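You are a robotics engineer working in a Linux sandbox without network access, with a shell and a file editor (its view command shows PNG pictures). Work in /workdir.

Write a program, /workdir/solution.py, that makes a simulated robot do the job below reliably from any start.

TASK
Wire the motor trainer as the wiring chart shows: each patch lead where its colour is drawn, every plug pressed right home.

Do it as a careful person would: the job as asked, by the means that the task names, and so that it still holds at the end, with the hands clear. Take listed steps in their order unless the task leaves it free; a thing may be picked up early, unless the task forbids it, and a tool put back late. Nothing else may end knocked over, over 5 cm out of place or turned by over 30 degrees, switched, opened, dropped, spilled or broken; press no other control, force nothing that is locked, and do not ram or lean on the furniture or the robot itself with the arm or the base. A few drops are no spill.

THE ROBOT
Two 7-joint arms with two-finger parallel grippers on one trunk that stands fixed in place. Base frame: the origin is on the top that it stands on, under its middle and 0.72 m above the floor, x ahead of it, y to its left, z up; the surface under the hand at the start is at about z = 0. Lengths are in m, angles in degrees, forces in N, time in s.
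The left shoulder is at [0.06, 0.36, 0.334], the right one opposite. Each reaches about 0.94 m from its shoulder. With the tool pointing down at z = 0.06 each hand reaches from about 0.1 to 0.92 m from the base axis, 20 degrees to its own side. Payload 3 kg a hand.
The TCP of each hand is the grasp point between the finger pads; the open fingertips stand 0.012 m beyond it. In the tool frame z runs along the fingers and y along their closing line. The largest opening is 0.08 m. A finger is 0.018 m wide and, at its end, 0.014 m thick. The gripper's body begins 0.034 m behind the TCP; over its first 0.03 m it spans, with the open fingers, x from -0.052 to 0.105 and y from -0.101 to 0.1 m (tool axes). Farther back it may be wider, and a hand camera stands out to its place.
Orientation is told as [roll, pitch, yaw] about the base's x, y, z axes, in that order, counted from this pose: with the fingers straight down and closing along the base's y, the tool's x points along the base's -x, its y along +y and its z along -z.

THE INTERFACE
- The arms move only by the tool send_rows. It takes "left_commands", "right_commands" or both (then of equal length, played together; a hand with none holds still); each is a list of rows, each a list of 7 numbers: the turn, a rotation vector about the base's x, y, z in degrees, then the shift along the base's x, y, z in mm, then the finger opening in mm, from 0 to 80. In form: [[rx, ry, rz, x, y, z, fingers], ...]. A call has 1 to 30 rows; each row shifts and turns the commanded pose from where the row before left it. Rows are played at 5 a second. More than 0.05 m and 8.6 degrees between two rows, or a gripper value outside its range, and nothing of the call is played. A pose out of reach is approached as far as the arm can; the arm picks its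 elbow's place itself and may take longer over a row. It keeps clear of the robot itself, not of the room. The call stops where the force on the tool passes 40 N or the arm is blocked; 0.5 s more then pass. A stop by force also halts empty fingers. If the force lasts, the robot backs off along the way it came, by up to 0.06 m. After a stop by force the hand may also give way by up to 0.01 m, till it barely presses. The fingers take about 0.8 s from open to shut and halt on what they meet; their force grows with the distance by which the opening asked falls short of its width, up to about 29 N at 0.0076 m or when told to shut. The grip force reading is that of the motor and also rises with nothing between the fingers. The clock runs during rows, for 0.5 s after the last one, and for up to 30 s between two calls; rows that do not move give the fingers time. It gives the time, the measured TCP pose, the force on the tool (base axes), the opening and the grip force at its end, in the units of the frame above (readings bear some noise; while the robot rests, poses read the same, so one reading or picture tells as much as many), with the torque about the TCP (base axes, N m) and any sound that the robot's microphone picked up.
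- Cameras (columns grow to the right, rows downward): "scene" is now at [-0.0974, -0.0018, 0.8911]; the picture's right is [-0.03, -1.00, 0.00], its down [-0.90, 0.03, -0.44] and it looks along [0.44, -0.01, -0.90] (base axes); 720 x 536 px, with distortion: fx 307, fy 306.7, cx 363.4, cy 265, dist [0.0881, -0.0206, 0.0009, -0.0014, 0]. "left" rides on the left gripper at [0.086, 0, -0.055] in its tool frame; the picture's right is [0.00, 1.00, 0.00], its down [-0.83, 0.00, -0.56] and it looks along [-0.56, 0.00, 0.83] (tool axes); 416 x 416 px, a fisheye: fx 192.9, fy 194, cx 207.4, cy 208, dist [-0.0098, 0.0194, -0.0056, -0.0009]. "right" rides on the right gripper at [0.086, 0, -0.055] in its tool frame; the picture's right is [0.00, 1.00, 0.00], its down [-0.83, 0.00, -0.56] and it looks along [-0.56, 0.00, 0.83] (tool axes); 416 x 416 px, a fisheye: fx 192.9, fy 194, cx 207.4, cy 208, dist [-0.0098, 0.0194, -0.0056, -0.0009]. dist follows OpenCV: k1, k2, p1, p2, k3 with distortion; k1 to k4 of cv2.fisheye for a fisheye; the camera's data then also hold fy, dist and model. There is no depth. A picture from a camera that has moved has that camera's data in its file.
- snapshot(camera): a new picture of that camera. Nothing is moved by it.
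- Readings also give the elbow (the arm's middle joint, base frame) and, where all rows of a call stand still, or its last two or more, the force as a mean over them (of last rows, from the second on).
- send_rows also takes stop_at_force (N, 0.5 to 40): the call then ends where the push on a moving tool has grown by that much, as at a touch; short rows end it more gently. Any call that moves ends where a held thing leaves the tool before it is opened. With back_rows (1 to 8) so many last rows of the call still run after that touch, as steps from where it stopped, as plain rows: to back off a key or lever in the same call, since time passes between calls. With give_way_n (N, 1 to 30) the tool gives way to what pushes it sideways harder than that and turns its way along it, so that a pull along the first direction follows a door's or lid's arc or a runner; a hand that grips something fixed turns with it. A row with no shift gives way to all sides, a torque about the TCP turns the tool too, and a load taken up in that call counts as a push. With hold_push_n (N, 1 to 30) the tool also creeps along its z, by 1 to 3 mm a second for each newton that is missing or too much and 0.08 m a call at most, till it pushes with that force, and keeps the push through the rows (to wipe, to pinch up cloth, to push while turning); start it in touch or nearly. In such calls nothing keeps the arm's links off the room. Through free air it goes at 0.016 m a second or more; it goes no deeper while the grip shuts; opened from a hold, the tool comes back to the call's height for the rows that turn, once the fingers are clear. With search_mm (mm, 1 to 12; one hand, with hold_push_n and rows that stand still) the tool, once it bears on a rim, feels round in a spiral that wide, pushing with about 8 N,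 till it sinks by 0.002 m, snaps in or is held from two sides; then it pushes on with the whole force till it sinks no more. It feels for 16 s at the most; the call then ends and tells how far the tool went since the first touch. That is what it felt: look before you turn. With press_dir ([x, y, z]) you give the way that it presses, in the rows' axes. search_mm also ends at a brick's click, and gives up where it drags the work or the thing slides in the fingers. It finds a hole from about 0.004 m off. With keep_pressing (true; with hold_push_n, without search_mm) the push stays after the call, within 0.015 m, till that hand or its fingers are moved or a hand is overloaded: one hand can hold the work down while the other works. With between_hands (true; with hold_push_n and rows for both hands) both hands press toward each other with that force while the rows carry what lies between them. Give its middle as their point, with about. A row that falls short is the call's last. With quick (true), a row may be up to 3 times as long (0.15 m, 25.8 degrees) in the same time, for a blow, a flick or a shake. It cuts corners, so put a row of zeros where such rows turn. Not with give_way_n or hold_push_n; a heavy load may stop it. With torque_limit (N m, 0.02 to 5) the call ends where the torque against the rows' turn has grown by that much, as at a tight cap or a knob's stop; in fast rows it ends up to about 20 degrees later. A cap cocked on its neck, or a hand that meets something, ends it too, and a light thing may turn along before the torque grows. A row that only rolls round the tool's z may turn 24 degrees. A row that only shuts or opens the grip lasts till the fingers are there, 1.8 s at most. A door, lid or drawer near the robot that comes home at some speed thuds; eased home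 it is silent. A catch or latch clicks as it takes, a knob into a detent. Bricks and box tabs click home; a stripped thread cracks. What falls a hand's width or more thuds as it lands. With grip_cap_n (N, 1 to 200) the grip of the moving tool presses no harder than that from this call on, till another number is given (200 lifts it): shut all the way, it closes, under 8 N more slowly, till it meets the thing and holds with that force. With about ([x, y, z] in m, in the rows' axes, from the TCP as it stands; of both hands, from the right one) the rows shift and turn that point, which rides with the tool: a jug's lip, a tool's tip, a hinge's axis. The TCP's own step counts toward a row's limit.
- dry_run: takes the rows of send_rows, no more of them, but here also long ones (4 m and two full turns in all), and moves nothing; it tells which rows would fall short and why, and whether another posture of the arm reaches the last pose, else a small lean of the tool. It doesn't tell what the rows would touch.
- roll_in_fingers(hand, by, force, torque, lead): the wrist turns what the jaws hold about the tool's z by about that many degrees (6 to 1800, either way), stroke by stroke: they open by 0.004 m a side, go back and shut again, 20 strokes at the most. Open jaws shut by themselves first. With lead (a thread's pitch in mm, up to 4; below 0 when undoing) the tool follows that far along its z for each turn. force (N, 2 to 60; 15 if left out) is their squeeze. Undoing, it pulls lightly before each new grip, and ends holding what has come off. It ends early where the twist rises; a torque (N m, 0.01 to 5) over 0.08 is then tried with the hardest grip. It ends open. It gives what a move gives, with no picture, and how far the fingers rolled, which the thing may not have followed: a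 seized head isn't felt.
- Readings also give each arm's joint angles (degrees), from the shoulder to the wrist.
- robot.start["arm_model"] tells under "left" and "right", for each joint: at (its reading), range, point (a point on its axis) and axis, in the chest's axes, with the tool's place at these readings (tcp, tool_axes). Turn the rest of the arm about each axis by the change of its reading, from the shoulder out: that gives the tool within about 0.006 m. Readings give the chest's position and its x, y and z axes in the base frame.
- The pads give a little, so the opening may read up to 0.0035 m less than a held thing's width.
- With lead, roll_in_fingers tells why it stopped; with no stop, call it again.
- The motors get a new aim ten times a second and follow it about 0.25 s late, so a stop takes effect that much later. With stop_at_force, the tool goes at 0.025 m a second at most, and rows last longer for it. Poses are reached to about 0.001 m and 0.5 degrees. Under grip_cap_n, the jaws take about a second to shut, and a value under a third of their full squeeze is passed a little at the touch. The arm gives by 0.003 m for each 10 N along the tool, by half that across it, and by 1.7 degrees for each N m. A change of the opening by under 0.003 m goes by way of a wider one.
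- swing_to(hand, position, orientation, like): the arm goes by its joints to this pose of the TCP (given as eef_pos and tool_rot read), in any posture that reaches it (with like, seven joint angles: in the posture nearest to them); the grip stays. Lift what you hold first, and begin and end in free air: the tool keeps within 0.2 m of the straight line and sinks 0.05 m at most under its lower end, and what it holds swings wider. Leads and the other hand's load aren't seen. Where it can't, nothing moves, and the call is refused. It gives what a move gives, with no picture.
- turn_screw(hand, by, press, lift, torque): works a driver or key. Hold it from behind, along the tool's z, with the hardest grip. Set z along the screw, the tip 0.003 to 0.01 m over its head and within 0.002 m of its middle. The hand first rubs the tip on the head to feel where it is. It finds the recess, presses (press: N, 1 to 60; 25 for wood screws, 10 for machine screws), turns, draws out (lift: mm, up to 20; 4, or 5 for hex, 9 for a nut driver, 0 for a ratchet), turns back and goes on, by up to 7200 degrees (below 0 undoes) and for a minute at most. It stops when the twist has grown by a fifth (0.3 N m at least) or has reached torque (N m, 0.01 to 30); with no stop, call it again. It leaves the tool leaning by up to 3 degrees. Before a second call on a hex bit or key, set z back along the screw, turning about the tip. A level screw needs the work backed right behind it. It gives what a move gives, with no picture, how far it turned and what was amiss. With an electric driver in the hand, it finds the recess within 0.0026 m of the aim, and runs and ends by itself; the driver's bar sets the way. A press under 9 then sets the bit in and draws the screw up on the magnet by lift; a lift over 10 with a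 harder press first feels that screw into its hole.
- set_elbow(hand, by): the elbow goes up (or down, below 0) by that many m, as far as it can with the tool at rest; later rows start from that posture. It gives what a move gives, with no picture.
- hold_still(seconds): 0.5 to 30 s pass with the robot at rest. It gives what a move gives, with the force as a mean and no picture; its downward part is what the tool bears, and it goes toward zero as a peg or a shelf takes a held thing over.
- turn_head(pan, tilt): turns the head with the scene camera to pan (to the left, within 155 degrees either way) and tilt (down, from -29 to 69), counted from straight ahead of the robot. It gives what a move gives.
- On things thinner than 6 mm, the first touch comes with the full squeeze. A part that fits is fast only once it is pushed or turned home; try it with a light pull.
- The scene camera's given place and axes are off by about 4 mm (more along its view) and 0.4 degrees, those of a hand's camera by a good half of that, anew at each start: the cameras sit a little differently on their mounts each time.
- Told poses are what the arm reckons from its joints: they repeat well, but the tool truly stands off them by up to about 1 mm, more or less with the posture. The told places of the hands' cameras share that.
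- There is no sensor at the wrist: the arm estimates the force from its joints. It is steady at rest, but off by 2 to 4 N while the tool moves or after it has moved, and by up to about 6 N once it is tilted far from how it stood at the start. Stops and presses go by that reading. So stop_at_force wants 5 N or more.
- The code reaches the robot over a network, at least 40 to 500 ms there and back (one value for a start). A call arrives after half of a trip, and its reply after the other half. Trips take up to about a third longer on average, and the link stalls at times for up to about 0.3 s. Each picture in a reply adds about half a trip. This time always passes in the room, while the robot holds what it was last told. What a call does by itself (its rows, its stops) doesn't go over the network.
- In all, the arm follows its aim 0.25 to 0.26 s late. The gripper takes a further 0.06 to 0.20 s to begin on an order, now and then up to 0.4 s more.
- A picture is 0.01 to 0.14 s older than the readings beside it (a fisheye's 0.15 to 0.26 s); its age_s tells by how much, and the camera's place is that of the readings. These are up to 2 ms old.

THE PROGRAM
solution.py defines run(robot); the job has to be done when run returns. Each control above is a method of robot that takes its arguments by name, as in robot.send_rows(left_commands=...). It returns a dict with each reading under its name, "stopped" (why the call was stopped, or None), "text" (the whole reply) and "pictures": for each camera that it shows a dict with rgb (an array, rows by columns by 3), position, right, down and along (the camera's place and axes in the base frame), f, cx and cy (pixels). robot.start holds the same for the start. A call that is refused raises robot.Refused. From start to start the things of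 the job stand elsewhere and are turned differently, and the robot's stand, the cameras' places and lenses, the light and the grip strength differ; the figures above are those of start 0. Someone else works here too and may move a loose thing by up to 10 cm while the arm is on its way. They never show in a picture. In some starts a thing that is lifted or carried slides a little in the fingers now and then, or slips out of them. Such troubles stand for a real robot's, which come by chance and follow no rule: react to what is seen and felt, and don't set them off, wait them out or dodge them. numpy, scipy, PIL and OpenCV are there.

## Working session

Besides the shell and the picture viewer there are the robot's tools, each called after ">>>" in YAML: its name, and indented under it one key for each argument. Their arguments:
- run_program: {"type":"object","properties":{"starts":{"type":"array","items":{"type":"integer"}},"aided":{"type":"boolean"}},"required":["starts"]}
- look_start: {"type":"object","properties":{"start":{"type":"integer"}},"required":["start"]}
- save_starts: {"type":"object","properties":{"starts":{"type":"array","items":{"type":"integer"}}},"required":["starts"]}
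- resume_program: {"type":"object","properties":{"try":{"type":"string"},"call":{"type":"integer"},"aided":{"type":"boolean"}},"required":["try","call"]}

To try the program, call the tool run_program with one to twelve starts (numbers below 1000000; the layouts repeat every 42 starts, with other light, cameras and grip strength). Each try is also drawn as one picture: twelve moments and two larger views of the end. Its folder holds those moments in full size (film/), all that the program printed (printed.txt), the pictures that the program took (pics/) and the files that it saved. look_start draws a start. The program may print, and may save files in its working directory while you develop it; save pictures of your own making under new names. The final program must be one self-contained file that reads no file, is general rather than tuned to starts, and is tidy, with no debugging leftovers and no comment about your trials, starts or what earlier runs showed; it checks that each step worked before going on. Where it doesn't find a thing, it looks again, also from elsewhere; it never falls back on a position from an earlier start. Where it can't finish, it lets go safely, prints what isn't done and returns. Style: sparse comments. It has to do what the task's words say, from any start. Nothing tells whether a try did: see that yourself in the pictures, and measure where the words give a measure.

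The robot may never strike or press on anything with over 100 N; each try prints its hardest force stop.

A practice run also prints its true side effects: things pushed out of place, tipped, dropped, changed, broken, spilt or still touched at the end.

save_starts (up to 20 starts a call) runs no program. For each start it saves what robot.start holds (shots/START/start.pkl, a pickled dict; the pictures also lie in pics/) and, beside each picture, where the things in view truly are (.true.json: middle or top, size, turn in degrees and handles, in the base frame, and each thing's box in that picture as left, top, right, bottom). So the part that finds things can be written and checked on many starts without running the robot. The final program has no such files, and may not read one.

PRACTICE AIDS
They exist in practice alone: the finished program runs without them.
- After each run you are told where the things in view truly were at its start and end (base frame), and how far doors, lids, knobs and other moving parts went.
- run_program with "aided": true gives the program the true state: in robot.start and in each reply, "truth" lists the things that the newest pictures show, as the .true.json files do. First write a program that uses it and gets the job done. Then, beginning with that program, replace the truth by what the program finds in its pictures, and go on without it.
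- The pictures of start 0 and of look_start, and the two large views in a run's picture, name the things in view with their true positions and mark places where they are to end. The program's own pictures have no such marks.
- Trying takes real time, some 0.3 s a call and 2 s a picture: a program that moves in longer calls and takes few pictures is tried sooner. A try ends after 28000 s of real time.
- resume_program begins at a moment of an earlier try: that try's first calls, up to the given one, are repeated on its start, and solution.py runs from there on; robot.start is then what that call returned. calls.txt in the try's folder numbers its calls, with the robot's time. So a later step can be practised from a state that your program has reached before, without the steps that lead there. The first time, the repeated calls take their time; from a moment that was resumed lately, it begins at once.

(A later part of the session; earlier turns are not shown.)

```bash
cd /workdir; cat > base.py <<'E'
import numpy as np, cv2, pickle, time
from scipy.spatial.transform import Rotation as Rot
R0=np.diag([-1.,1,-1])
def rpy2R(a): return Rot.from_euler('xyz',a,degrees=True).as_matrix()@R0
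def R2rpy(R): return Rot.from_matrix(R@R0).as_euler('xyz',degrees=True)
def rot(ax,deg): return Rot.from_rotvec(np.radians(deg)*np.asarray(ax,float)/np.linalg.norm(ax)).as_matrix()
X,Y,Z=np.eye(3)
def project(c,P):
    P=np.asarray(P,float); q=(P-c['position'])@np.array([c['right'],c['down'],c['along']]).T
    d=c['dist']
    if c['model']=='fisheye':
        r=np.hypot(q[...,0],q[...,1])+1e-12; t=np.arctan2(r,q[...,2]); t2=t*t
        s=t*(1+t2*(d[0]+t2*(d[1]+t2*(d[2]+t2*d[3]))))/r
        x,y=q[...,0]*s,q[...,1]*s
    else:
        a,b=q[...,0]/q[...,2],q[...,1]/q[...,2]; r2=a*a+b*b
        k=1+r2*(d[0]+r2*(d[1]+r2*d[4]))
        x=a*k+2*d[2]*a*b+d[3]*(r2+2*a*a); y=b*k+d[2]*(r2+2*b*b)+2*d[3]*a*b
    return np.stack([c['f']*x+c['cx'],c['fy']*y+c['cy']],-1)
def rays(c,uv):
    uv=np.asarray(uv,float); sh=uv.shape[:-1]; uv=uv.reshape(-1,2)
    x=(uv[:,0]-c['cx'])/c['f']; y=(uv[:,1]-c['cy'])/c['fy']; d=c['dist']
    if c['model']=='fisheye':
        r=np.hypot(x,y)+1e-12; t=r.copy()
        for _ in range(8):
            t2=t*t; t=r/(1+t2*(d[0]+t2*(d[1]+t2*(d[2]+t2*d[3]))))
        q=np.stack([x/r*np.sin(t),y/r*np.sin(t),np.cos(t)],-1)
    else:
        n=cv2.undistortPoints(np.stack([x,y],-1)[:,None],np.eye(3),np.array(d,float))[:,0]
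        q=np.c_[n,np.ones(len(n))]; q/=np.linalg.norm(q,axis=1,keepdims=True)
    return (q@np.array([c['right'],c['down'],c['along']])).reshape(sh+(3,))
def onplane(c,uv,z):
    r=rays(c,uv); p=np.asarray(c['position'])
    return p+r*((z-p[2])/r[...,2])[...,None]
class Bot:
    def __init__(s,robot):
        s.r=robot; s.last=robot.start; s.gap={h:robot.start[h+'_finger_gap']*1000 for h in('left','right')}; s.log=[]
    def pose(s,h): return np.array(s.last[h+'_eef_pos']),rpy2R(s.last[h+'_tool_rot'])
    def send(s,h,rows,**k):
        s.last=s.r.send_rows(**{h+'_commands':[[float(x) for x in r] for r in rows]},**k)
        s.gap[h]=rows[-1][6]
        return s.last
    def move(s,h,p=None,R=None,g=None,step=0.04,ang=8,**k):
        p0,Ra=s.pose(h); p=p0 if p is None else np.array(p,float); R=Ra if R is None else R
        g=s.gap[h] if g is None else g
        rv=Rot.from_matrix(R@Ra.T).as_rotvec(degrees=True)
        n=int(max(1,np.ceil(np.linalg.norm(p-p0)/step),np.ceil(np.linalg.norm(rv)/ang)))
        rows=[list(rv/n)+list((p-p0)*1000/n)+[g]]*n
        for i in range(0,n,30):
            s.send(h,rows[i:i+30],**k)
            if s.last['stopped']: break
        s.say(h)
        return s.last
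    def say(s,h,t=''):
        l=s.last
        print(t,'t',l['clock'],h,l[h+'_eef_pos'],l[h+'_tool_rot'],'F',l[h+'_ft_force'],'gap',l[h+'_finger_gap'],l[h+'_grasp_force'],'q',l[h+'_joint angles'],l['stopped'])
    def snap(s,cam,tag=''):
        r=s.r.snapshot(camera=cam); s.log.append((tag,cam,r)); return r['pictures'][cam]
    def save(s): pickle.dump(s.log,open('log.pkl','wb'))
E
cat > e1.py <<'E'
def run(robot):
    b=Bot(robot); t=time.time()
    r=b.move('left',[0.40,0.33,0.30]); print(r['text'],r.keys(),list(r['pictures']))
    b.move('right',[0.40,-0.2,0.30])
    b.move('right',[0.37,0.03,0.16],rot(Y,25)@R0); b.snap('right','a')
    b.move('right',[0.36,0.09,0.11],rot(Y,15)@R0); b.snap('right','b')
    b.move('right',[0.36,-0.03,0.11],rot(Y,15)@R0); b.snap('right','c')
    b.move('right',[0.30,0.03,0.11],R0); b.snap('right','d')
    b.move('right',[0.30,-0.10,0.10],rot(Y,20)@R0); 
    b.move('right',[0.23,-0.10,0.04],rot(Y,20)@R0); b.snap('right','e')
    b.move('right',[0.30,-0.15,0.25],R0,g=12)
    b.move('left',[0.30,0.12,0.30],rot(X,-60)@rot(Z,-90)@R0); b.snap('left','f'); b.snap('scene')
    print(time.time()-t)
    b.save()
E
cat base.py e1.py > solution.py
```

```text
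(no output)
```

>>> run_program:
  starts: [0]
  aided: true

```text
start 0: the program ran to its end; ended at 17 s after 17 calls; force stops 0; side effects: none; picture: runs/004_start0/film.png
truly, at the start (base frame, m): red patch lead middle [0.308, 0.2, 0.004]; red banana plug middle [0.213, 0.205, 0.006], turned -77.0 degrees; red banana plug middle [0.22, 0.176, 0.006], turned -77.0 degrees; black patch lead middle [0.439, 0.251, 0.003]; black banana plug middle [0.346, 0.259, 0.006], turned -85.0 degrees; black banana plug middle [0.348, 0.229, 0.006], turned -85.0 degrees; yellow patch lead middle [0.28, 0.226, 0.003]; yellow banana plug middle [0.212, 0.289, 0.006], turned -124.0 degrees; yellow banana plug middle [0.195, 0.264, 0.006], turned -124.0 degrees; blue patch lead middle [0.291, -0.125, 0.003]; blue banana plug middle [0.205, -0.088, 0.006], turned -87.0 degrees; blue banana plug middle [0.207, -0.118, 0.006], turned -87.0 degrees; green patch lead middle [0.464, -0.223, 0.003]; green banana plug middle [0.376, -0.189, 0.006], turned -102.0 degrees; green banana plug middle [0.37, -0.218, 0.006], turned -102.0 degrees; orange patch lead middle [0.39, -0.275, 0.002]
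truly, at the end (base frame, m): red patch lead middle [0.308, 0.2, 0.004]; red banana plug middle [0.213, 0.205, 0.006], turned -77.0 degrees; red banana plug middle [0.22, 0.176, 0.006], turned -77.0 degrees; black patch lead middle [0.439, 0.251, 0.003]; black banana plug middle [0.346, 0.259, 0.006], turned -85.0 degrees; black banana plug middle [0.348, 0.229, 0.006], turned -85.0 degrees; yellow patch lead middle [0.28, 0.226, 0.003]; yellow banana plug middle [0.212, 0.289, 0.006], turned -124.0 degrees; yellow banana plug middle [0.195, 0.264, 0.006], turned -124.0 degrees; blue patch lead middle [0.291, -0.125, 0.003]; blue banana plug middle [0.205, -0.088, 0.006], turned -87.0 degrees; blue banana plug middle [0.207, -0.118, 0.006], turned -87.0 degrees; green patch lead middle [0.464, -0.223, 0.003]; green banana plug middle [0.376, -0.189, 0.006], turned -102.0 degrees; green banana plug middle [0.37, -0.218, 0.006], turned -102.0 degrees; orange patch lead middle [0.39, -0.275, 0.002]
s: [0.3998, 0.3296, 0.2999]
left_tool_rot: [0.0, -0.3, 0.0]
left_ft_force: [-0.5, 1.5, 0.0]
left_moment: [-0.27, 0.01, 0.08]
left_finger_gap: 0.0799
left_grasp_force: 0.1
left_joint angles: [2.4, -35.8, 2.7, 157.5, 1.8, 57.9, 3.6]
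left_elbow: [-0.0581, 0.3609, 0.6391]
right_eef_pos: [0.6225, -0.1958, 0.2904]
right_tool_rot: [0.0, 0.1, 0.1]
right_ft_force: [0.3, 0.1, -0.3]
right_moment: [0.09, -0.08, 0.05]
right_finger_gap: 0.0799
right_grasp_force: 0.1
right_joint angles: [10.4, 8.8, 6.1, 113.6, -1.1, 57.7, 17.0]
right_elbow: [0.1861, -0.3281, 0.634]
left joints allow a turn about the tool's z of: [270.0, -170.0]
chest position: [-0.0002, -0.0001, 0.3341]
chest axes: [[1.0, 0.0001, 0.0], [-0.0001, 1.0, 0.0], [0.0, 0.0, 1.0]]
head pan, tilt: [-1.7, 63.9] dict_keys(['stopped', 'text', 'clock', 'left_eef_pos', 'left_tool_rot', 'left_ft_force', 'left_moment', 'left_finger_gap', 'left_grasp_force', 'left_joint angles', 'left_elbow', 'right_eef_pos', 'right_tool_rot', 'right_ft_force', 'right_moment', 'right_finger_gap', 'right_grasp_force', 'right_joint angles', 'right_elbow', "left joints allow a turn about the tool's z of", 'chest position', 'chest axes', 'head pan, tilt', 'truth', 'pictures']) []
 t 3.3 right [0.4001, -0.2007, 0.2993] [0.0, 0.0, 0.1] F [0.0, 1.2, -0.6] gap 0.0799 0.0 q [15.2, -28.8, 9.6, 152.1, 5.5, 56.4, 20.6] None
 t 5.5 right [0.3694, 0.0309, 0.1607] [-0.1, 25.1, 0.1] F [-1.4, 0.3, 0.3] gap 0.0799 0.1 q [25.3, 16.4, 21.3, 124.2, 14.1, 59.0, 37.4] None
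 t 6.8 right [0.36, 0.0899, 0.1101] [0.0, 14.9, -0.1] F [-1.0, 0.5, -0.1] gap 0.0799 0.1 q [33.7, 24.1, 20.1, 122.4, 5.4, 44.0, 48.7] None
 t 8.0 right [0.3608, -0.0309, 0.1101] [0.3, 14.8, -0.1] F [-1.4, -0.1, 0.8] gap 0.0799 0.0 q [25.1, 11.9, 19.5, 140.6, 10.5, 39.0, 35.8] None
 t 9.3 right [0.2987, 0.0312, 0.11] [-0.2, 0.2, 0.2] F [0.9, -0.2, 0.0] gap 0.0799 0.0 q [38.8, 10.4, 18.6, 145.2, -7.6, 25.4, 63.8] None
 t 10.8 right [0.3, -0.101, 0.1] [0.2, 20.2, -0.2] F [-0.3, 1.1, 1.2] gap 0.0799 0.0 q [23.2, 3.5, 19.7, 154.2, 20.4, 39.2, 25.5] None
 t 11.9 right [0.231, -0.0995, 0.0395] [-0.1, 19.9, 0.2] F [-0.6, 0.2, 1.4] gap 0.0799 0.0 q [27.5, 11.9, 24.8, 160.7, 27.6, 23.3, 25.4] None
 t 13.9 right [0.2998, -0.15, 0.2503] [-0.1, 0.0, -0.2] F [0.3, 0.9, -0.9] gap 0.0122 0.1 q [22.8, -37.6, 20.3, 165.0, 15.5, 51.9, 29.7] None
 t 16.8 left [0.3254, 0.1697, 0.3008] [-12.6, -46.4, -60.5] F [3.8, 0.9, -1.3] gap 0.0799 0.0 q [-31.7, -75.7, 45.3, 174.0, 90.1, 94.1, -95.8] None
11.353359460830688
```

```bash
cd /workdir; ls runs/004_start0 runs/004_start0/pics; cat runs/004_start0/calls.txt | head -5; cat > grid.py <<'E'
import cv2,numpy as np,sys
def grid(ims,n,out,scale=1,labels=None):
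    ims=[cv2.resize(i,None,fx=scale,fy=scale,interpolation=cv2.INTER_CUBIC) if scale!=1 else i.copy() for i in ims]
    h=max(i.shape[0] for i in ims); w=max(i.shape[1] for i in ims)
    G=np.zeros((h*((len(ims)+n-1)//n),w*n,3),np.uint8)
    for k,i in enumerate(ims):
        if i.ndim==2: i=np.dstack([i]*3)
        i=np.ascontiguousarray(i)
        if labels: cv2.putText(i,str(labels[k]),(3,14),0,0.45,(0,255,255),1)
        G[k//n*h:k//n*h+i.shape[0],k%n*w:k%n*w+i.shape[1]]=i
    cv2.imwrite(out,G)
if __name__=='__main__':
    grid([cv2.imread(f) for f in sys.argv[3:]],int(sys.argv[1]),'v/a.png',float(sys.argv[2]),[f.split('/')[-1] for f in sys.argv[3:]])
E
python3 grid.py 3 1.5 $(ls runs/004_start0/pics/*_{right,left}.png | grep -v 000_)
```

```text
runs/004_start0:
calls.txt
film
film.png
log.pkl
pics
printed.txt
solution.py

runs/004_start0/pics:
000_left.json
000_left.png
000_right.json
000_right.png
000_scene.json
000_scene.png
005_right.json
005_right.png
007_right.json
007_right.png
009_right.json
009_right.png
011_right.json
011_right.png
015_right.json
015_right.png
019_left.json
019_left.png
020_scene.json
020_scene.png
1 1.4 s send_rows
2 3.3 s send_rows
3 5.5 s send_rows
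4 5.6 s snapshot
5 6.8 s send_rows
```

View /workdir/v/a.png

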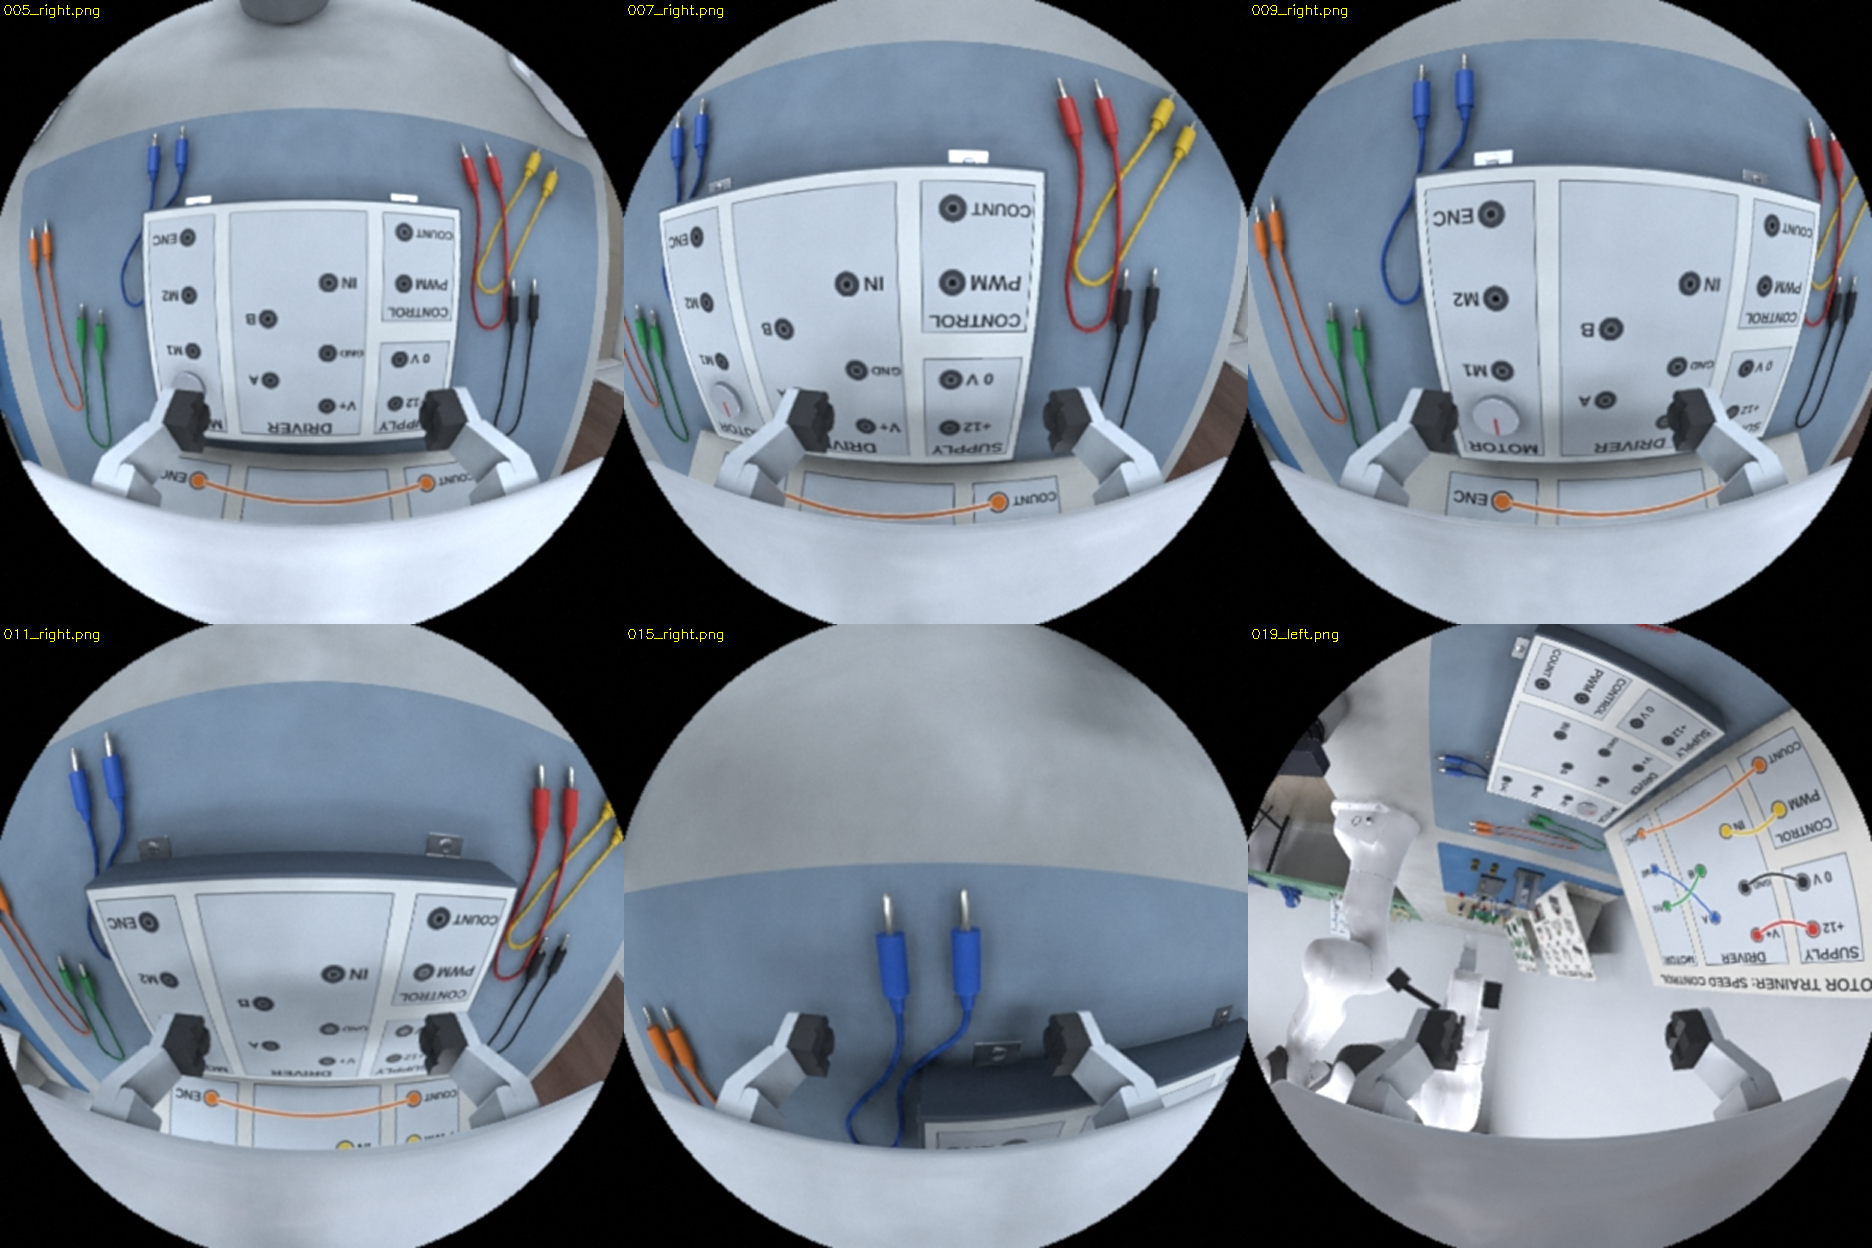

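View /workdir/runs/004_start0/film.png

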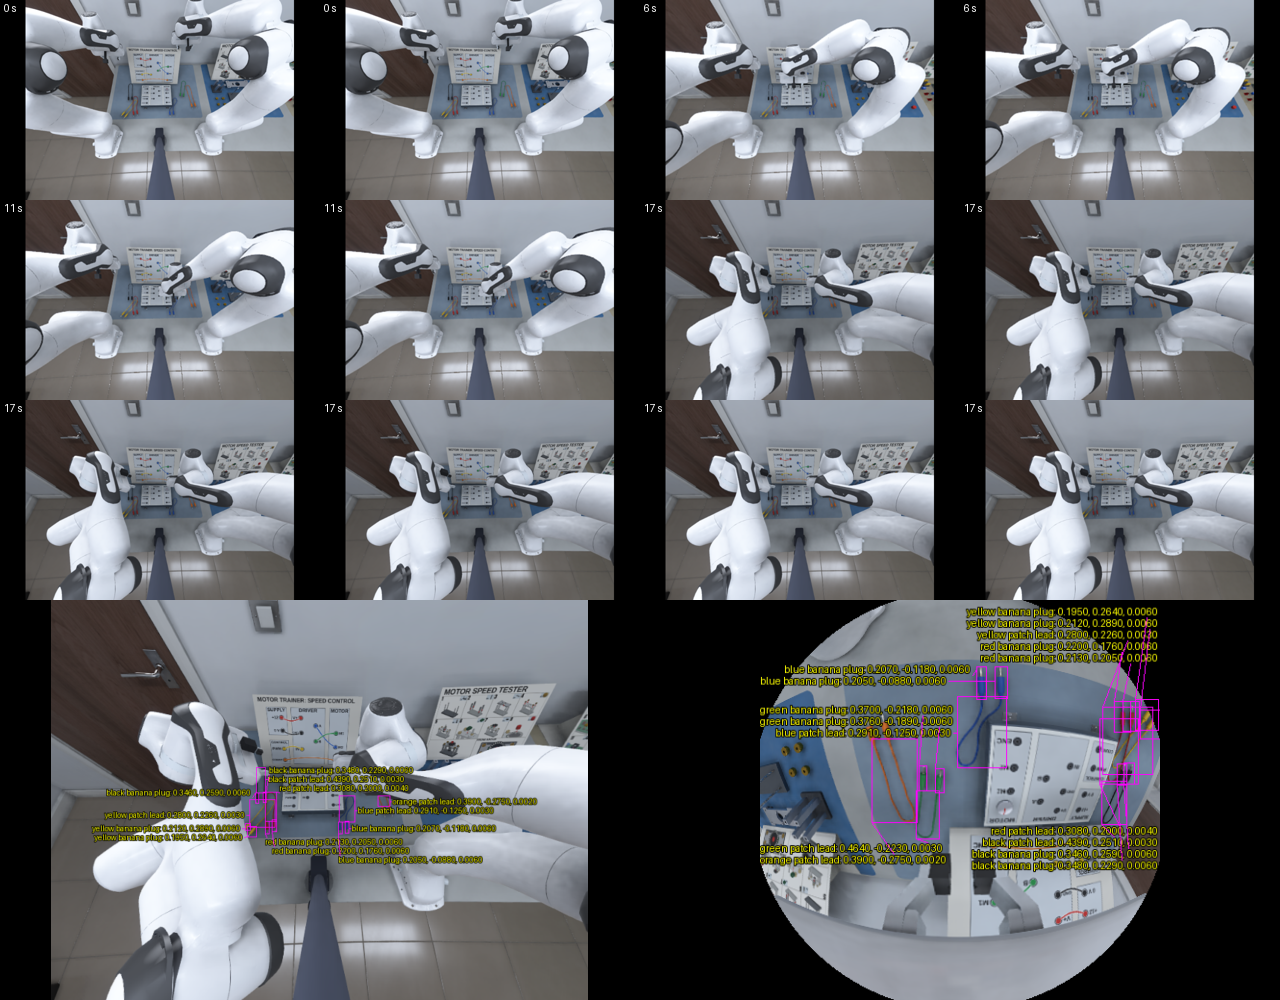

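```bash
cd /workdir; cat > tri.py <<'E'
from base import *
from scipy.optimize import least_squares
L=pickle.load(open('runs/004_start0/log.pkl','rb'))
cs=[r['pictures'][c] for t,c,r in L]
a={'+12':(395,404),'0V':(400,359),'PWM':(403,284),'COUNT':(404,232),'V+':(327,406),'GND':(327,353),'IN':(328,283),'A':(270,380),'B':(267,319),'M1':(192,351),'M2':(189,295),'ENC':(187,237)}
def refine(c,uv,z):
    P=onplane(c,uv,z)
    g=np.arange(-30,31)*0.0004
    for _ in range(3):
        G=P+np.stack(np.meshgrid(g,g,[0],indexing='ij'),-1)[:,:,0]
        m=project(c,G).astype(np.float32)
        im=cv2.remap(c['rgb'],m[...,0],m[...,1],cv2.INTER_LINEAR).mean(2)
        rr=np.hypot(*np.meshgrid(g,g))
        w=np.clip((np.percentile(im,80)*0.75-im)/30,0,1)*(rr<0.0085)
        P=(G*w[...,None]).sum((0,1))/w.sum()
    return project(c,P),np.sqrt(w.sum()*.16/np.pi)
def tri(obs):
    A=np.zeros((3,3));b=np.zeros(3)
    for c,uv in obs:
        r=rays(c,uv);M=np.eye(3)-np.outer(r,r);A+=M;b+=M@c['position']
    return np.linalg.solve(A,b)
out={}
for n,uv in a.items():
    uv=np.array(uv)/1.5; z=0.035
    for it in range(3):
        u0,rad=refine(cs[0],uv,z); P=onplane(cs[0],u0,z); obs=[(cs[0],u0)]
        for c in cs[1:4]:
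            u=project(c,P)
            if u[1]<255 or (abs(u[0]-208)<60 and u[1]<290): obs.append((c,refine(c,u,z)[0]))
        Q=tri(obs); z=Q[2]
    print(n,np.round(Q*1000,1),len(obs),round(rad,1),np.round([np.linalg.norm(project(c,Q)-u) for c,u in obs],2)); out[n]=Q
for n,(u1,u2) in {'c1':((145,212),(87,886-624)),'c2':((460,209),(517,886-624))}.items():
    print(n,tri([(cs[0],np.array(u1)/1.5),(cs[3],np.array(u2)/1.5)]))
def ortho(c,x0,x1,y0,y1,z,res):
    xs=np.arange(x1,x0,-res);ys=np.arange(y1,y0,-res)
    G=np.stack(np.meshgrid(xs,ys,[z],indexing='ij'),-1)[:,:,0]
    m=project(c,G).astype(np.float32)
    return cv2.remap(c['rgb'],m[...,0],m[...,1],cv2.INTER_CUBIC)[...,::-1]
from grid import grid
grid([ortho(cs[4],0.17,0.25,-0.14,-0.07,0.0055,0.0002),ortho(cs[0],0.26,0.47,-0.12,0.18,0.035,0.0005)],2,'v/a.png')
E
python3 tri.py
```

```text
+12 [423.5 100.   36.9] 3 6.9 [0.11 1.2  1.02]
0V [384.3  99.1  38.5] 3 6.9 [0.31 0.32 0.22]
PWM [325.7  99.4  37.6] 4 6.9 [0.21 1.14 0.13 1.03]
COUNT [287.3  99.3  37.7] 4 7.0 [0.19 1.19 0.21 1.18]
V+ [422.1  42.8  40. ] 2 6.9 [0.15 0.19]
GND [378.8  43.   37.4] 4 6.9 [0.15 1.21 0.21 1.19]
IN [326.   42.8  37.8] 4 6.9 [0.24 1.   0.07 1.15]
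A [402.3  -1.3  36. ] 3 7.0 [0.46 0.35 0.43]
B [352.6  -1.6  37.6] 4 7.0 [0.24 1.04 0.11 1.19]
M1 [378.7 -64.   39.3] 3 6.9 [0.34 0.17 0.33]
M2 [334.8 -64.5  37.6] 4 6.9 [0.09 0.86 0.28 1.06]
ENC [290.2 -64.8  37.5] 4 6.9 [0.12 0.74 0.28 1.05]
c1 [ 0.26579592 -0.10717857  0.03354623]
c2 [0.26475085 0.14975864 0.0354428 ]
```

View /workdir/v/a.png

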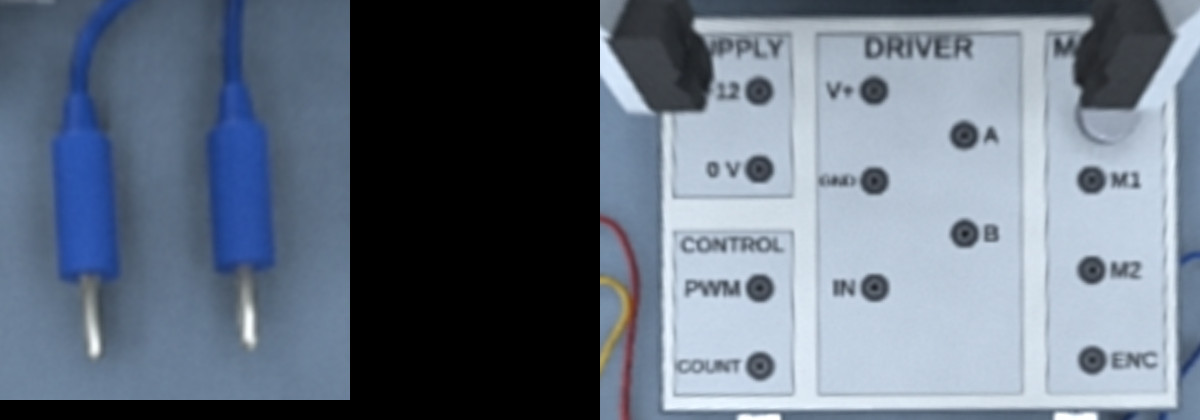

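```bash
cd /workdir; cat > kin.py <<'E'
class Arm:
    def __init__(s,start,h):
        m=start['arm_model'][h]; C=np.array(start['chest axes']).T; c=np.array(start['chest position'])
        s.q0=np.radians(m['at']); s.lim=np.radians(m['range'])
        s.pt=np.array(m['point'])@C.T+c; s.ax=np.array(m['axis'])@C.T; s.ax/=np.linalg.norm(s.ax,axis=1,keepdims=True)
        s.tcp=C@np.array(m['tcp'])+c; s.R=C@np.array(m['tool_axes']).T
        s.K=[np.cross(np.eye(3),a) for a in s.ax]
    def fk(s,q):
        R=np.eye(3); t=np.zeros(3); pts=np.zeros((7,3)); axs=np.zeros((7,3))
        for i in range(7):
            pts[i]=R@s.pt[i]+t; axs[i]=R@s.ax[i]; d=q[i]-s.q0[i]; K=s.K[i]
            R=R@(np.eye(3)+np.sin(d)*K+(1-np.cos(d))*K@K); t=pts[i]-R@s.pt[i]
        return R@s.tcp+t,R@s.R,pts,axs
    def ik(s,p,R,q,n=60):
        q=np.array(q,float); mid=s.lim.mean(1); half=np.diff(s.lim)[:,0]/2
        for i in range(n):
            pp,RR,pts,axs=s.fk(q)
            e=np.r_[p-pp,0.3*cv2.Rodrigues(R@RR.T)[0][:,0]]
            J=np.vstack([np.cross(axs,pp-pts).T,0.3*axs.T])
            Ji=J.T@np.linalg.inv(J@J.T+1e-4*np.eye(6))
            g=-((q-mid)/half)**5*(0.3 if i<n-8 else 0)
            dq=Ji@e+g-Ji@(J@g)
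            q=np.clip(q+dq*min(1,0.3/(abs(dq).max()+1e-9)),s.lim[:,0],s.lim[:,1])
        return q,np.linalg.norm(e),np.degrees(np.min(half-abs(q-mid)))
def frame(z,x):
    z=np.array(z,float); z/=np.linalg.norm(z); x=np.array(x,float); x=x-z*(x@z); x/=np.linalg.norm(x)
    return np.array([x,np.cross(z,x),z]).T
E
cat base.py kin.py > lib0.py; cat > k1.py <<'E'
from lib0 import *
st=pickle.load(open('shots/0/start.pkl','rb'))
A={h:Arm(st,h) for h in('left','right')}
p,R,_,_=A['right'].fk(np.radians([27.5, 11.9, 24.8, 160.7, 27.6, 23.3, 25.4])); print(p,R2rpy(R))
np.set_printoptions(precision=0,suppress=True)
H=np.array([0.33,0.03,0.15])
for az in (90,70,50,30):
  for be in (30,45,60):
    w=np.array([np.cos(np.radians(az)),np.sin(np.radians(az)),0]) # toward giver
    b=np.radians(be)
    z1=-w*np.sin(b)-Z*np.cos(b); u=w*np.cos(b)-Z*np.sin(b)
    q,e,m=A['left'].ik(H,frame(z1,u),A['left'].q0)
    print(az,be,'giver',np.degrees(q),round(e,4),round(m))
    for nm,x in (('up',-z1),('down',z1),('near',-X)):
        q,e,m=A['right'].ik(H-0.023*u,frame(u,x),A['right'].q0)
        print('      taker',nm,np.degrees(q),round(e,4),round(m))
E
python3 k1.py
```

```text
[ 0.23141472 -0.0996894   0.03991589] [-0.06972865 19.84598295  0.14877927]
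90 30 giver [  56.   -2.   -3.  155.   83.   17. -115.] 0.0 19
      taker up [ 23.   2.  22. 153. 119.  44.  25.] 0.0 21
      taker down [  39.    2.    6.  153.  119.   45. -155.] 0.0 21
      taker near [ 27.   2.  18. 153. 119.  44. -65.] 0.0 21
90 45 giver [  57.   -2.  -10.  155.  107.   30. -143.] 0.0 19
      taker up [ 29.  -0.  23. 150. 107.  27.  42.] 0.0 24
      taker down [  43.   -0.    9.  150.  107.   27. -138.] 0.0 24
      taker near [ 33.  -0.  20. 150. 107.  27. -48.] 0.0 24
90 60 giver [  54.    0.  -15.  158.  115.   48. -157.] 0.0 16
      taker up [ 32.  -0.  25. 150.  76.  16.  76.] 0.0 24
      taker down [  43.   -0.   14.  150.   76.   16. -104.] 0.0 24
      taker near [ 36.  -0.  22. 150.  76.  16. -14.] 0.0 24
70 30 giver [  46.   -1.    2.  153.   65.   29. -121.] 0.0 21
      taker up [ 27.  -1.  25. 155. 153.  37.  13.] 0.0 11
      taker down [  51.   -0.    1.  155.  153.   37. -167.] 0.0 11
      taker near [ 33.  -1.  19. 155. 153.  37. -87.] 0.0 11
70 45 giver [  46.    1.   -5.  153.   82.   42. -141.] 0.0 21
      taker up [ 34.   1.  23. 147. 143.  15.  27.] 0.0 21
      taker down [  63.    1.   -6.  147.  143.   15. -153.] 0.0 21
      taker near [ 42.   1.  16. 147. 143.  15. -78.] 0.0 21
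70 60 giver [  42.    5.   -9.  152.   89.   58. -153.] 0.0 22
      taker up [ 37.   2.  28. 148.  92.   2.  82.] 0.0 26
      taker down [ 58.   2.   6. 148.  93.   2. -97.] 0.0 26
      taker near [ 46.   2.  19. 148.  93.   2. -25.] 0.0 26
50 30 giver [  39.    1.    5.  149.   51.   40. -129.] 0.0 25
      taker up [ 22.  -1.  34. 156. 164.  35.  -4.] 0.1346 0
      taker down [ 79.  20. -17. 171.   9. -33.   8.] 0.2366 0
      taker near [  25.   -1.   32.  156.  164.   35. -117.] 0.1347 0
50 45 giver [  36.    5.    1.  146.   62.   53. -143.] 0.0 28
      taker up [ 61.   2.  -7. 144. 164.  11. -11.] 0.1608 0
      taker down [ 63.  11.  -2. 165.  11. -33.  -0.] 0.0524 0
      taker near [ 77.  11. -18. 165.   7. -33.  63.] 0.0502 0
50 60 giver [  32.   11.   -1.  143.   68.   67. -152.] 0.0 31
      taker up [ -1.  16.  72. 149.  79. -24. 112.] 0.0 7
      taker down [ 28.   5.  41. 155.  57. -14. -42.] 0.0 19
      taker near [ 32.   4.  36. 156.  53. -14.  16.] 0.0 18
30 30 giver [  33.    4.    9.  144.   38.   49. -138.] 0.0 30
      taker up [ 20.  -2.  44. 160. 164.  42. -15.] 0.3222 0
      taker down [-36. -56. 113. 165.   9. -33.  64.] 0.0492 0
      taker near [132.  40. -53. 163.  30. -33.  87.] 0.0841 0
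30 45 giver [  28.   10.    8.  139.   45.   62. -146.] 0.0 35
      taker up [ 15.   0.  40. 148. 164.  20. -39.] 0.391 0
      taker down [-38. -33. 106. 164.   3. -26.  47.] 0.0 7
      taker near [-44. -26. 115. 163.  22. -27.  68.] 0.0 6
30 60 giver [  23.   17.    9.  133.   49.   75. -152.] 0.0 41
      taker up [-25. -46. 100. 149.  90.  20. 119.] 0.1626 0
      taker down [-33. -17.  90. 159. -23.  -6.  54.] 0.0 15
      taker near [-34. -17. 102. 158.  27.  -5.  48.] 0.0 16
```

```bash
cd /workdir; cat > e2.py <<'E'
def still(b,h,n=2,g=None,**k):
    r=b.send(h,[[0,0,0,0,0,0,b.gap[h] if g is None else g]]*n,**k); b.say(h,'still'); return r
def run(robot):
    b=Bot(robot); t=time.time()
    u=-np.array([np.cos(np.radians(13)),np.sin(np.radians(13)),0])
    F=np.array([0.220,0.176,0.0055])+0.010*u
    b.move('left',[0.40,0.33,0.28]); b.move('right',[0.38,-0.2,0.28])
    R=frame(-Z,u)
    b.move('left',F+Z*0.06,R,g=24); still(b,'left'); b.snap('left','a')
    b.move('left',[F[0],F[1],0.02],R); b.move('left',[F[0],F[1],0.008],R,stop_at_force=6);
    p,_=b.pose('left'); b.move('left',p+Z*0.0015,R); b.snap('left','b')
    still(b,'left',1,0); b.snap('left','c')
    b.move('left',[F[0],F[1],0.10],R); still(b,'left'); b.snap('left','d')
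    H=np.array([0.33,0.06,0.14]); be=np.radians(45); w=Y
    z1=-w*np.sin(be)-Z*np.cos(be); u=w*np.cos(be)-Z*np.sin(be)
    b.move('left',H,frame(z1,u)); still(b,'left'); b.snap('left','e')
    print(b.last['text'])
    P=H+z1*0.008
    z2=rot(X,15)@u
    R2=frame(z2,-z1)
    b.move('right',P-0.023*u-0.08*z2,R2,g=30); still(b,'right'); b.snap('right','f'); b.snap('left','f'); b.snap('scene')
    b.move('right',P-0.023*u-0.03*z2,R2); still(b,'right'); b.snap('right','g'); b.snap('left','g')
    b.move('right',P-0.025*u,R2,stop_at_force=8); print(b.last['text']); still(b,'right'); b.snap('right','h'); b.snap('left','h');b.snap('scene')
    print(time.time()-t)
    b.save()
E
cat lib0.py e2.py > solution.py
```

```text
(no output)
```

>>> run_program:
  starts: [0]
  aided: true

```text
start 0: the program ran to its end; ended at 24 s after 31 calls; force stops 0; side effects: none; picture: runs/005_start0/film.png
truly, at the start (base frame, m): red patch lead middle [0.308, 0.2, 0.004]; red banana plug middle [0.213, 0.205, 0.006], turned -77.0 degrees; red banana plug middle [0.22, 0.176, 0.006], turned -77.0 degrees; black patch lead middle [0.439, 0.251, 0.003]; black banana plug middle [0.346, 0.259, 0.006], turned -85.0 degrees; black banana plug middle [0.348, 0.229, 0.006], turned -85.0 degrees; yellow patch lead middle [0.28, 0.226, 0.003]; yellow banana plug middle [0.212, 0.289, 0.006], turned -124.0 degrees; yellow banana plug middle [0.195, 0.264, 0.006], turned -124.0 degrees; blue patch lead middle [0.291, -0.125, 0.003]; blue banana plug middle [0.205, -0.088, 0.006], turned -87.0 degrees; blue banana plug middle [0.207, -0.118, 0.006], turned -87.0 degrees; green patch lead middle [0.464, -0.223, 0.003]; green banana plug middle [0.376, -0.189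, 0.006], turned -102.0 degrees; green banana plug middle [0.37, -0.218, 0.006], turned -102.0 degrees; orange patch lead middle [0.39, -0.275, 0.002]
truly, at the end (base frame, m): red patch lead middle [0.308, 0.2, 0.004]; red banana plug middle [0.213, 0.205, 0.006], turned -77.0 degrees; red banana plug middle [0.22, 0.176, 0.006], turned -77.0 degrees; black patch lead middle [0.439, 0.251, 0.003]; black banana plug middle [0.346, 0.259, 0.006], turned -85.0 degrees; black banana plug middle [0.348, 0.229, 0.006], turned -85.0 degrees; yellow patch lead middle [0.28, 0.226, 0.003]; yellow banana plug middle [0.212, 0.289, 0.006], turned -124.0 degrees; yellow banana plug middle [0.195, 0.264, 0.006], turned -124.0 degrees; blue patch lead middle [0.291, -0.125, 0.003]; blue banana plug middle [0.205, -0.088, 0.006], turned -87.0 degrees; blue banana plug middle [0.207, -0.118, 0.006], turned -87.0 degrees; green patch lead middle [0.464, -0.223, 0.003]; green banana plug middle [0.376, -0.189, 0.006], turned -102.0 degrees; green banana plug middle [0.37, -0.218, 0.006], turned -102.0 degrees; orange patch lead middle [0.39, -0.275, 0.002]
68, 0.1334]
left_tool_rot: [-0.8, -0.9, 9.9]
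left_ft_force: [-0.7, 4.0, 0.5]
left_mean force: [-0.77, 4.11, 0.42]
left_moment: [-0.5, -0.03, 0.0]
left_finger_gap: 0.0
left_grasp_force: 22.9
left_joint angles: [-23.4, -91.2, 88.9, 173.7, 89.9, 90.6, -7.2]
left_elbow: [-0.197, 0.1592, 0.329]
right_eef_pos: [0.3798, -0.201, 0.2799]
right_tool_rot: [0.0, 0.1, 0.1]
right_ft_force: [-1.3, 0.4, -0.1]
right_mean force: [-1.29, 0.38, -0.04]
right_moment: [0.1, -0.12, -0.06]
right_finger_gap: 0.0799
right_grasp_force: 0.0
right_joint angles: [16.3, -30.8, 10.2, 156.7, 6.5, 54.0, 21.3]
right_elbow: [-0.0322, -0.372, 0.6471]
left joints allow a turn about the tool's z of: [200.0, -120.0]
chest position: [-0.0002, -0.0001, 0.3341]
chest axes: [[1.0, 0.0, 0.0], [0.0, 1.0, 0.0], [0.0, 0.0, 1.0]]
head pan, tilt: [-1.7, 63.9]
 t 17.9 right [0.3301, -0.031, 0.1901] [0.1, 59.9, -90.1] F [0.7, 0.4, 0.8] gap 0.0296 0.1 q [32.5, -8.0, 7.4, 159.7, 111.1, 46.1, 31.1] None
still t 18.9 right [0.3302, -0.031, 0.1903] [0.2, 59.9, -89.9] F [1.4, 0.0, 0.5] gap 0.0296 0.1 q [32.5, -8.0, 7.4, 159.7, 111.0, 46.1, 31.1] None
 t 20.2 right [0.3291, 0.0125, 0.1652] [0.1, 59.9, -89.9] F [0.6, -0.4, -1.0] gap 0.0296 0.0 q [34.9, 1.0, 10.5, 153.4, 119.2, 44.0, 25.6] None
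still t 21.1 right [0.3291, 0.0121, 0.1652] [0.2, 59.9, -89.9] F [0.8, -0.1, -1.0] gap 0.0296 0.1 q [34.9, 0.9, 10.4, 153.5, 119.2, 44.0, 25.6] None
 t 23.0 right [0.3305, 0.0363, 0.1529] [-0.5, 60.2, -90.4] F [1.4, 1.0, -0.3] gap 0.0296 0.1 q [35.9, 5.8, 11.5, 149.6, 122.3, 43.3, 23.5] None
clock: 23.0
left_eef_pos: [0.2818, 0.2168, 0.1334]
left_tool_rot: [-0.8, -0.9, 9.9]
left_ft_force: [1.9, 4.3, -0.3]
left_moment: [-0.57, 0.27, -0.1]
left_finger_gap: 0.0
left_grasp_force: 22.6
left_joint angles: [-23.4, -91.2, 88.9, 173.7, 89.9, 90.5, -7.2]
left_elbow: [-0.197, 0.1592, 0.329]
right_eef_pos: [0.3305, 0.0363, 0.1529]
right_tool_rot: [-0.5, 60.2, -90.4]
right_ft_force: [1.4, 1.0, -0.3]
right_moment: [0.01, -0.01, 0.23]
right_finger_gap: 0.0296
right_grasp_force: 0.1
right_joint angles: [35.9, 5.8, 11.5, 149.6, 122.3, 43.3, 23.5]
right_elbow: [0.141, -0.281, 0.6401]
right joints allow a turn about the tool's z of: [90.0, -230.0]
chest position: [-0.0002, -0.0001, 0.3341]
chest axes: [[1.0, 0.0, 0.0], [0.0, 1.0, 0.0], [0.0, 0.0, 1.0]]
head pan, tilt: [-1.7, 63.9]
still t 24.0 right [0.3306, 0.0364, 0.1529] [-0.5, 60.2, -90.4] F [1.5, 0.8, -0.6] gap 0.0296 0.1 q [35.9, 5.8, 11.5, 149.6, 122.3, 43.3, 23.5] None
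17.95464324951172
```

```bash
cd /workdir; head -16 runs/005_start0/printed.txt | cut -c1-220; python3 - <<'E'
from lib0 import *
st=pickle.load(open('shots/0/start.pkl','rb'))
A=Arm(st,'left')
np.set_printoptions(precision=0,suppress=True)
for p in ([0.21,0.174,0.012],[0.21,0.174,0.1],[0.21,0.174,0.2],[0.15,0.25,0.012],[0.15,0.25,0.1],[0.14,0.33,0.012],[0.14,0.33,0.1],[0.25,0.33,0.1]):
    q,e,m=A.ik(np.array(p),R0,A.q0); print(p,np.degrees(q),round(e,4),round(m))
E
```

```text
 t 1.4 left [0.4003, 0.3295, 0.28] [0.0, -0.3, 0.0] F [-0.2, 1.5, 0.2] gap 0.0799 0.1 q [2.4, -33.9, 2.8, 159.4, 1.9, 54.3, 3.6] None
 t 3.3 right [0.3799, -0.1998, 0.28] [0.0, -0.2, 0.0] F [-0.5, 0.7, -1.0] gap 0.0799 0.0 q [16.4, -30.9, 10.4, 156.8, 6.5, 53.7, 21.4] None
 t 5.8 left [0.2842, 0.2339, 0.1478] [0.1, -0.2, 7.9] F [0.2, 1.4, -1.8] gap 0.0244 0.0 q [-26.9, -98.5, 86.6, 173.9, 87.4, 98.6, -12.9] None
still t 6.8 left [0.2841, 0.2335, 0.1477] [0.1, -0.1, 7.9] F [0.0, 1.4, -1.7] gap 0.0244 0.0 q [-27.0, -98.4, 86.5, 173.9, 87.4, 98.7, -12.9] None
 t 7.7 left [0.2809, 0.2292, 0.1399] [0.2, 0.4, 8.4] F [1.1, 0.4, -0.1] gap 0.0244 0.1 q [-25.9, -98.5, 88.5, 173.8, 89.2, 99.0, -11.3] None
 t 8.6 left [0.2789, 0.2247, 0.1319] [0.2, 0.5, 8.4] F [0.1, 0.9, -1.1] gap 0.0244 0.1 q [-24.6, -92.3, 89.1, 173.8, 89.1, 92.8, -10.0] None
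 t 9.5 left [0.2799, 0.2239, 0.1335] [0.5, 0.3, 12.9] F [-0.6, 1.6, -0.7] gap 0.0244 0.0 q [-24.8, -95.8, 89.7, 173.5, 89.8, 96.0, -5.4] None
still t 10.7 left [0.2798, 0.2239, 0.1335] [0.4, -0.1, 12.9] F [-0.8, 2.3, -0.5] gap 0.0 22.7 q [-24.2, -95.8, 89.9, 173.8, 90.1, 95.6, -5.1] None
 t 11.6 left [0.2786, 0.2231, 0.1333] [0.4, -0.1, 12.9] F [-0.3, 2.2, -0.5] gap 0.0 23.0 q [-23.8, -95.8, 89.9, 173.9, 90.1, 95.6, -4.7] None
still t 12.6 left [0.2786, 0.223, 0.1333] [0.4, -0.1, 12.9] F [0.1, 2.2, -0.6] gap 0.0 22.7 q [-23.8, -95.8, 89.9, 173.9, 90.1, 95.6, -4.7] None
 t 13.4 left [0.2818, 0.2167, 0.1333] [-0.8, -0.8, 9.9] F [-0.6, 3.8, 0.4] gap 0.0 22.6 q [-23.5, -91.2, 88.9, 173.7, 89.9, 90.6, -7.3] None
still t 14.4 left [0.2818, 0.2168, 0.1334] [-0.8, -0.9, 9.9] F [-0.7, 4.0, 0.5] gap 0.0 22.9 q [-23.4, -91.2, 88.9, 173.7, 89.9, 90.6, -7.2] None
clock: 14.4
left_eef_pos: [0.2818, 0.2168, 0.1334]
left_tool_rot: [-0.8, -0.9, 9.9]
left_ft_force: [-0.7, 4.0, 0.5]
[0.21, 0.174, 0.012] [ 20.  25.  43. 172.  58. -20.   4.] 0.0 2
[0.21, 0.174, 0.1] [  7. -33.  71. 174.  70.  34.   9.] 0.0587 0
[0.21, 0.174, 0.2] [ 15. -66.  52. 174.  51.  67.  17.] 0.0475 0
[0.15, 0.25, 0.012] [164. -12. 164. 174. 164.  16. 119.] 0.32 0
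[0.15, 0.25, 0.1] [139. -99.  29. 174.  25. 124. 105.] 0.3695 0
[0.14, 0.33, 0.012] [164. -99.  54. 174.  39. 164. 119.] 0.49 0
[0.14, 0.33, 0.1] [ 35. -99.  36. 174.  34. 108.  18.] 0.2502 0
[0.25, 0.33, 0.1] [  9. -99.   0. 174.   0.  81.   9.] 0.3181 0
```

```bash
cd /workdir; python3 - <<'E'
from lib0 import *
import json
S=1400
im=np.full((int(0.7*S),int(1.1*S),3),255,np.uint8)
def px(p): return (int((0.6-p[1])*S),int((0.62-p[0])*S))
col=dict(red=(0,0,255),black=(0,0,0),yellow=(0,200,220),blue=(255,0,0),green=(0,160,0),orange=(0,128,255))
for y in (0.36,-0.36):
    for r in (0.08,0.2,0.25,0.3,0.77): cv2.circle(im,px((0.06,y)),int(r*S),(180,180,180),1)
for s in range(40):
    for t in json.load(open(f'shots/{s}/pics/000_scene.true.json'))['things']:
        c=col[t['name'].split()[0]]
        if 'plug' in t['name']:
            a=np.radians(t['yaw']+90); d=np.array([np.cos(a),np.sin(a)]); p=np.array(t['centre'][:2])
            cv2.line(im,px(p-0.025*d),px(p+0.025*d),c,2)
        elif 'orange' in t['name']:
            for p in t['corners']:
                if p[2]>0.005: cv2.circle(im,px(np.array(p[:2])-[0.023,0]),4,c,-1)
for x in np.arange(0,0.61,0.1): cv2.putText(im,'%.1f'%x,px((x,0.6)),0,0.6,(0,0,0))
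for y in np.arange(-0.4,0.61,0.1): cv2.putText(im,'%.1f'%y,px((0.6,y)),0,0.6,(0,0,0))
cv2.imwrite('v/a.png',cv2.resize(im,None,fx=0.7,fy=0.7,interpolation=cv2.INTER_AREA))
E
```

```text
(no output)
```

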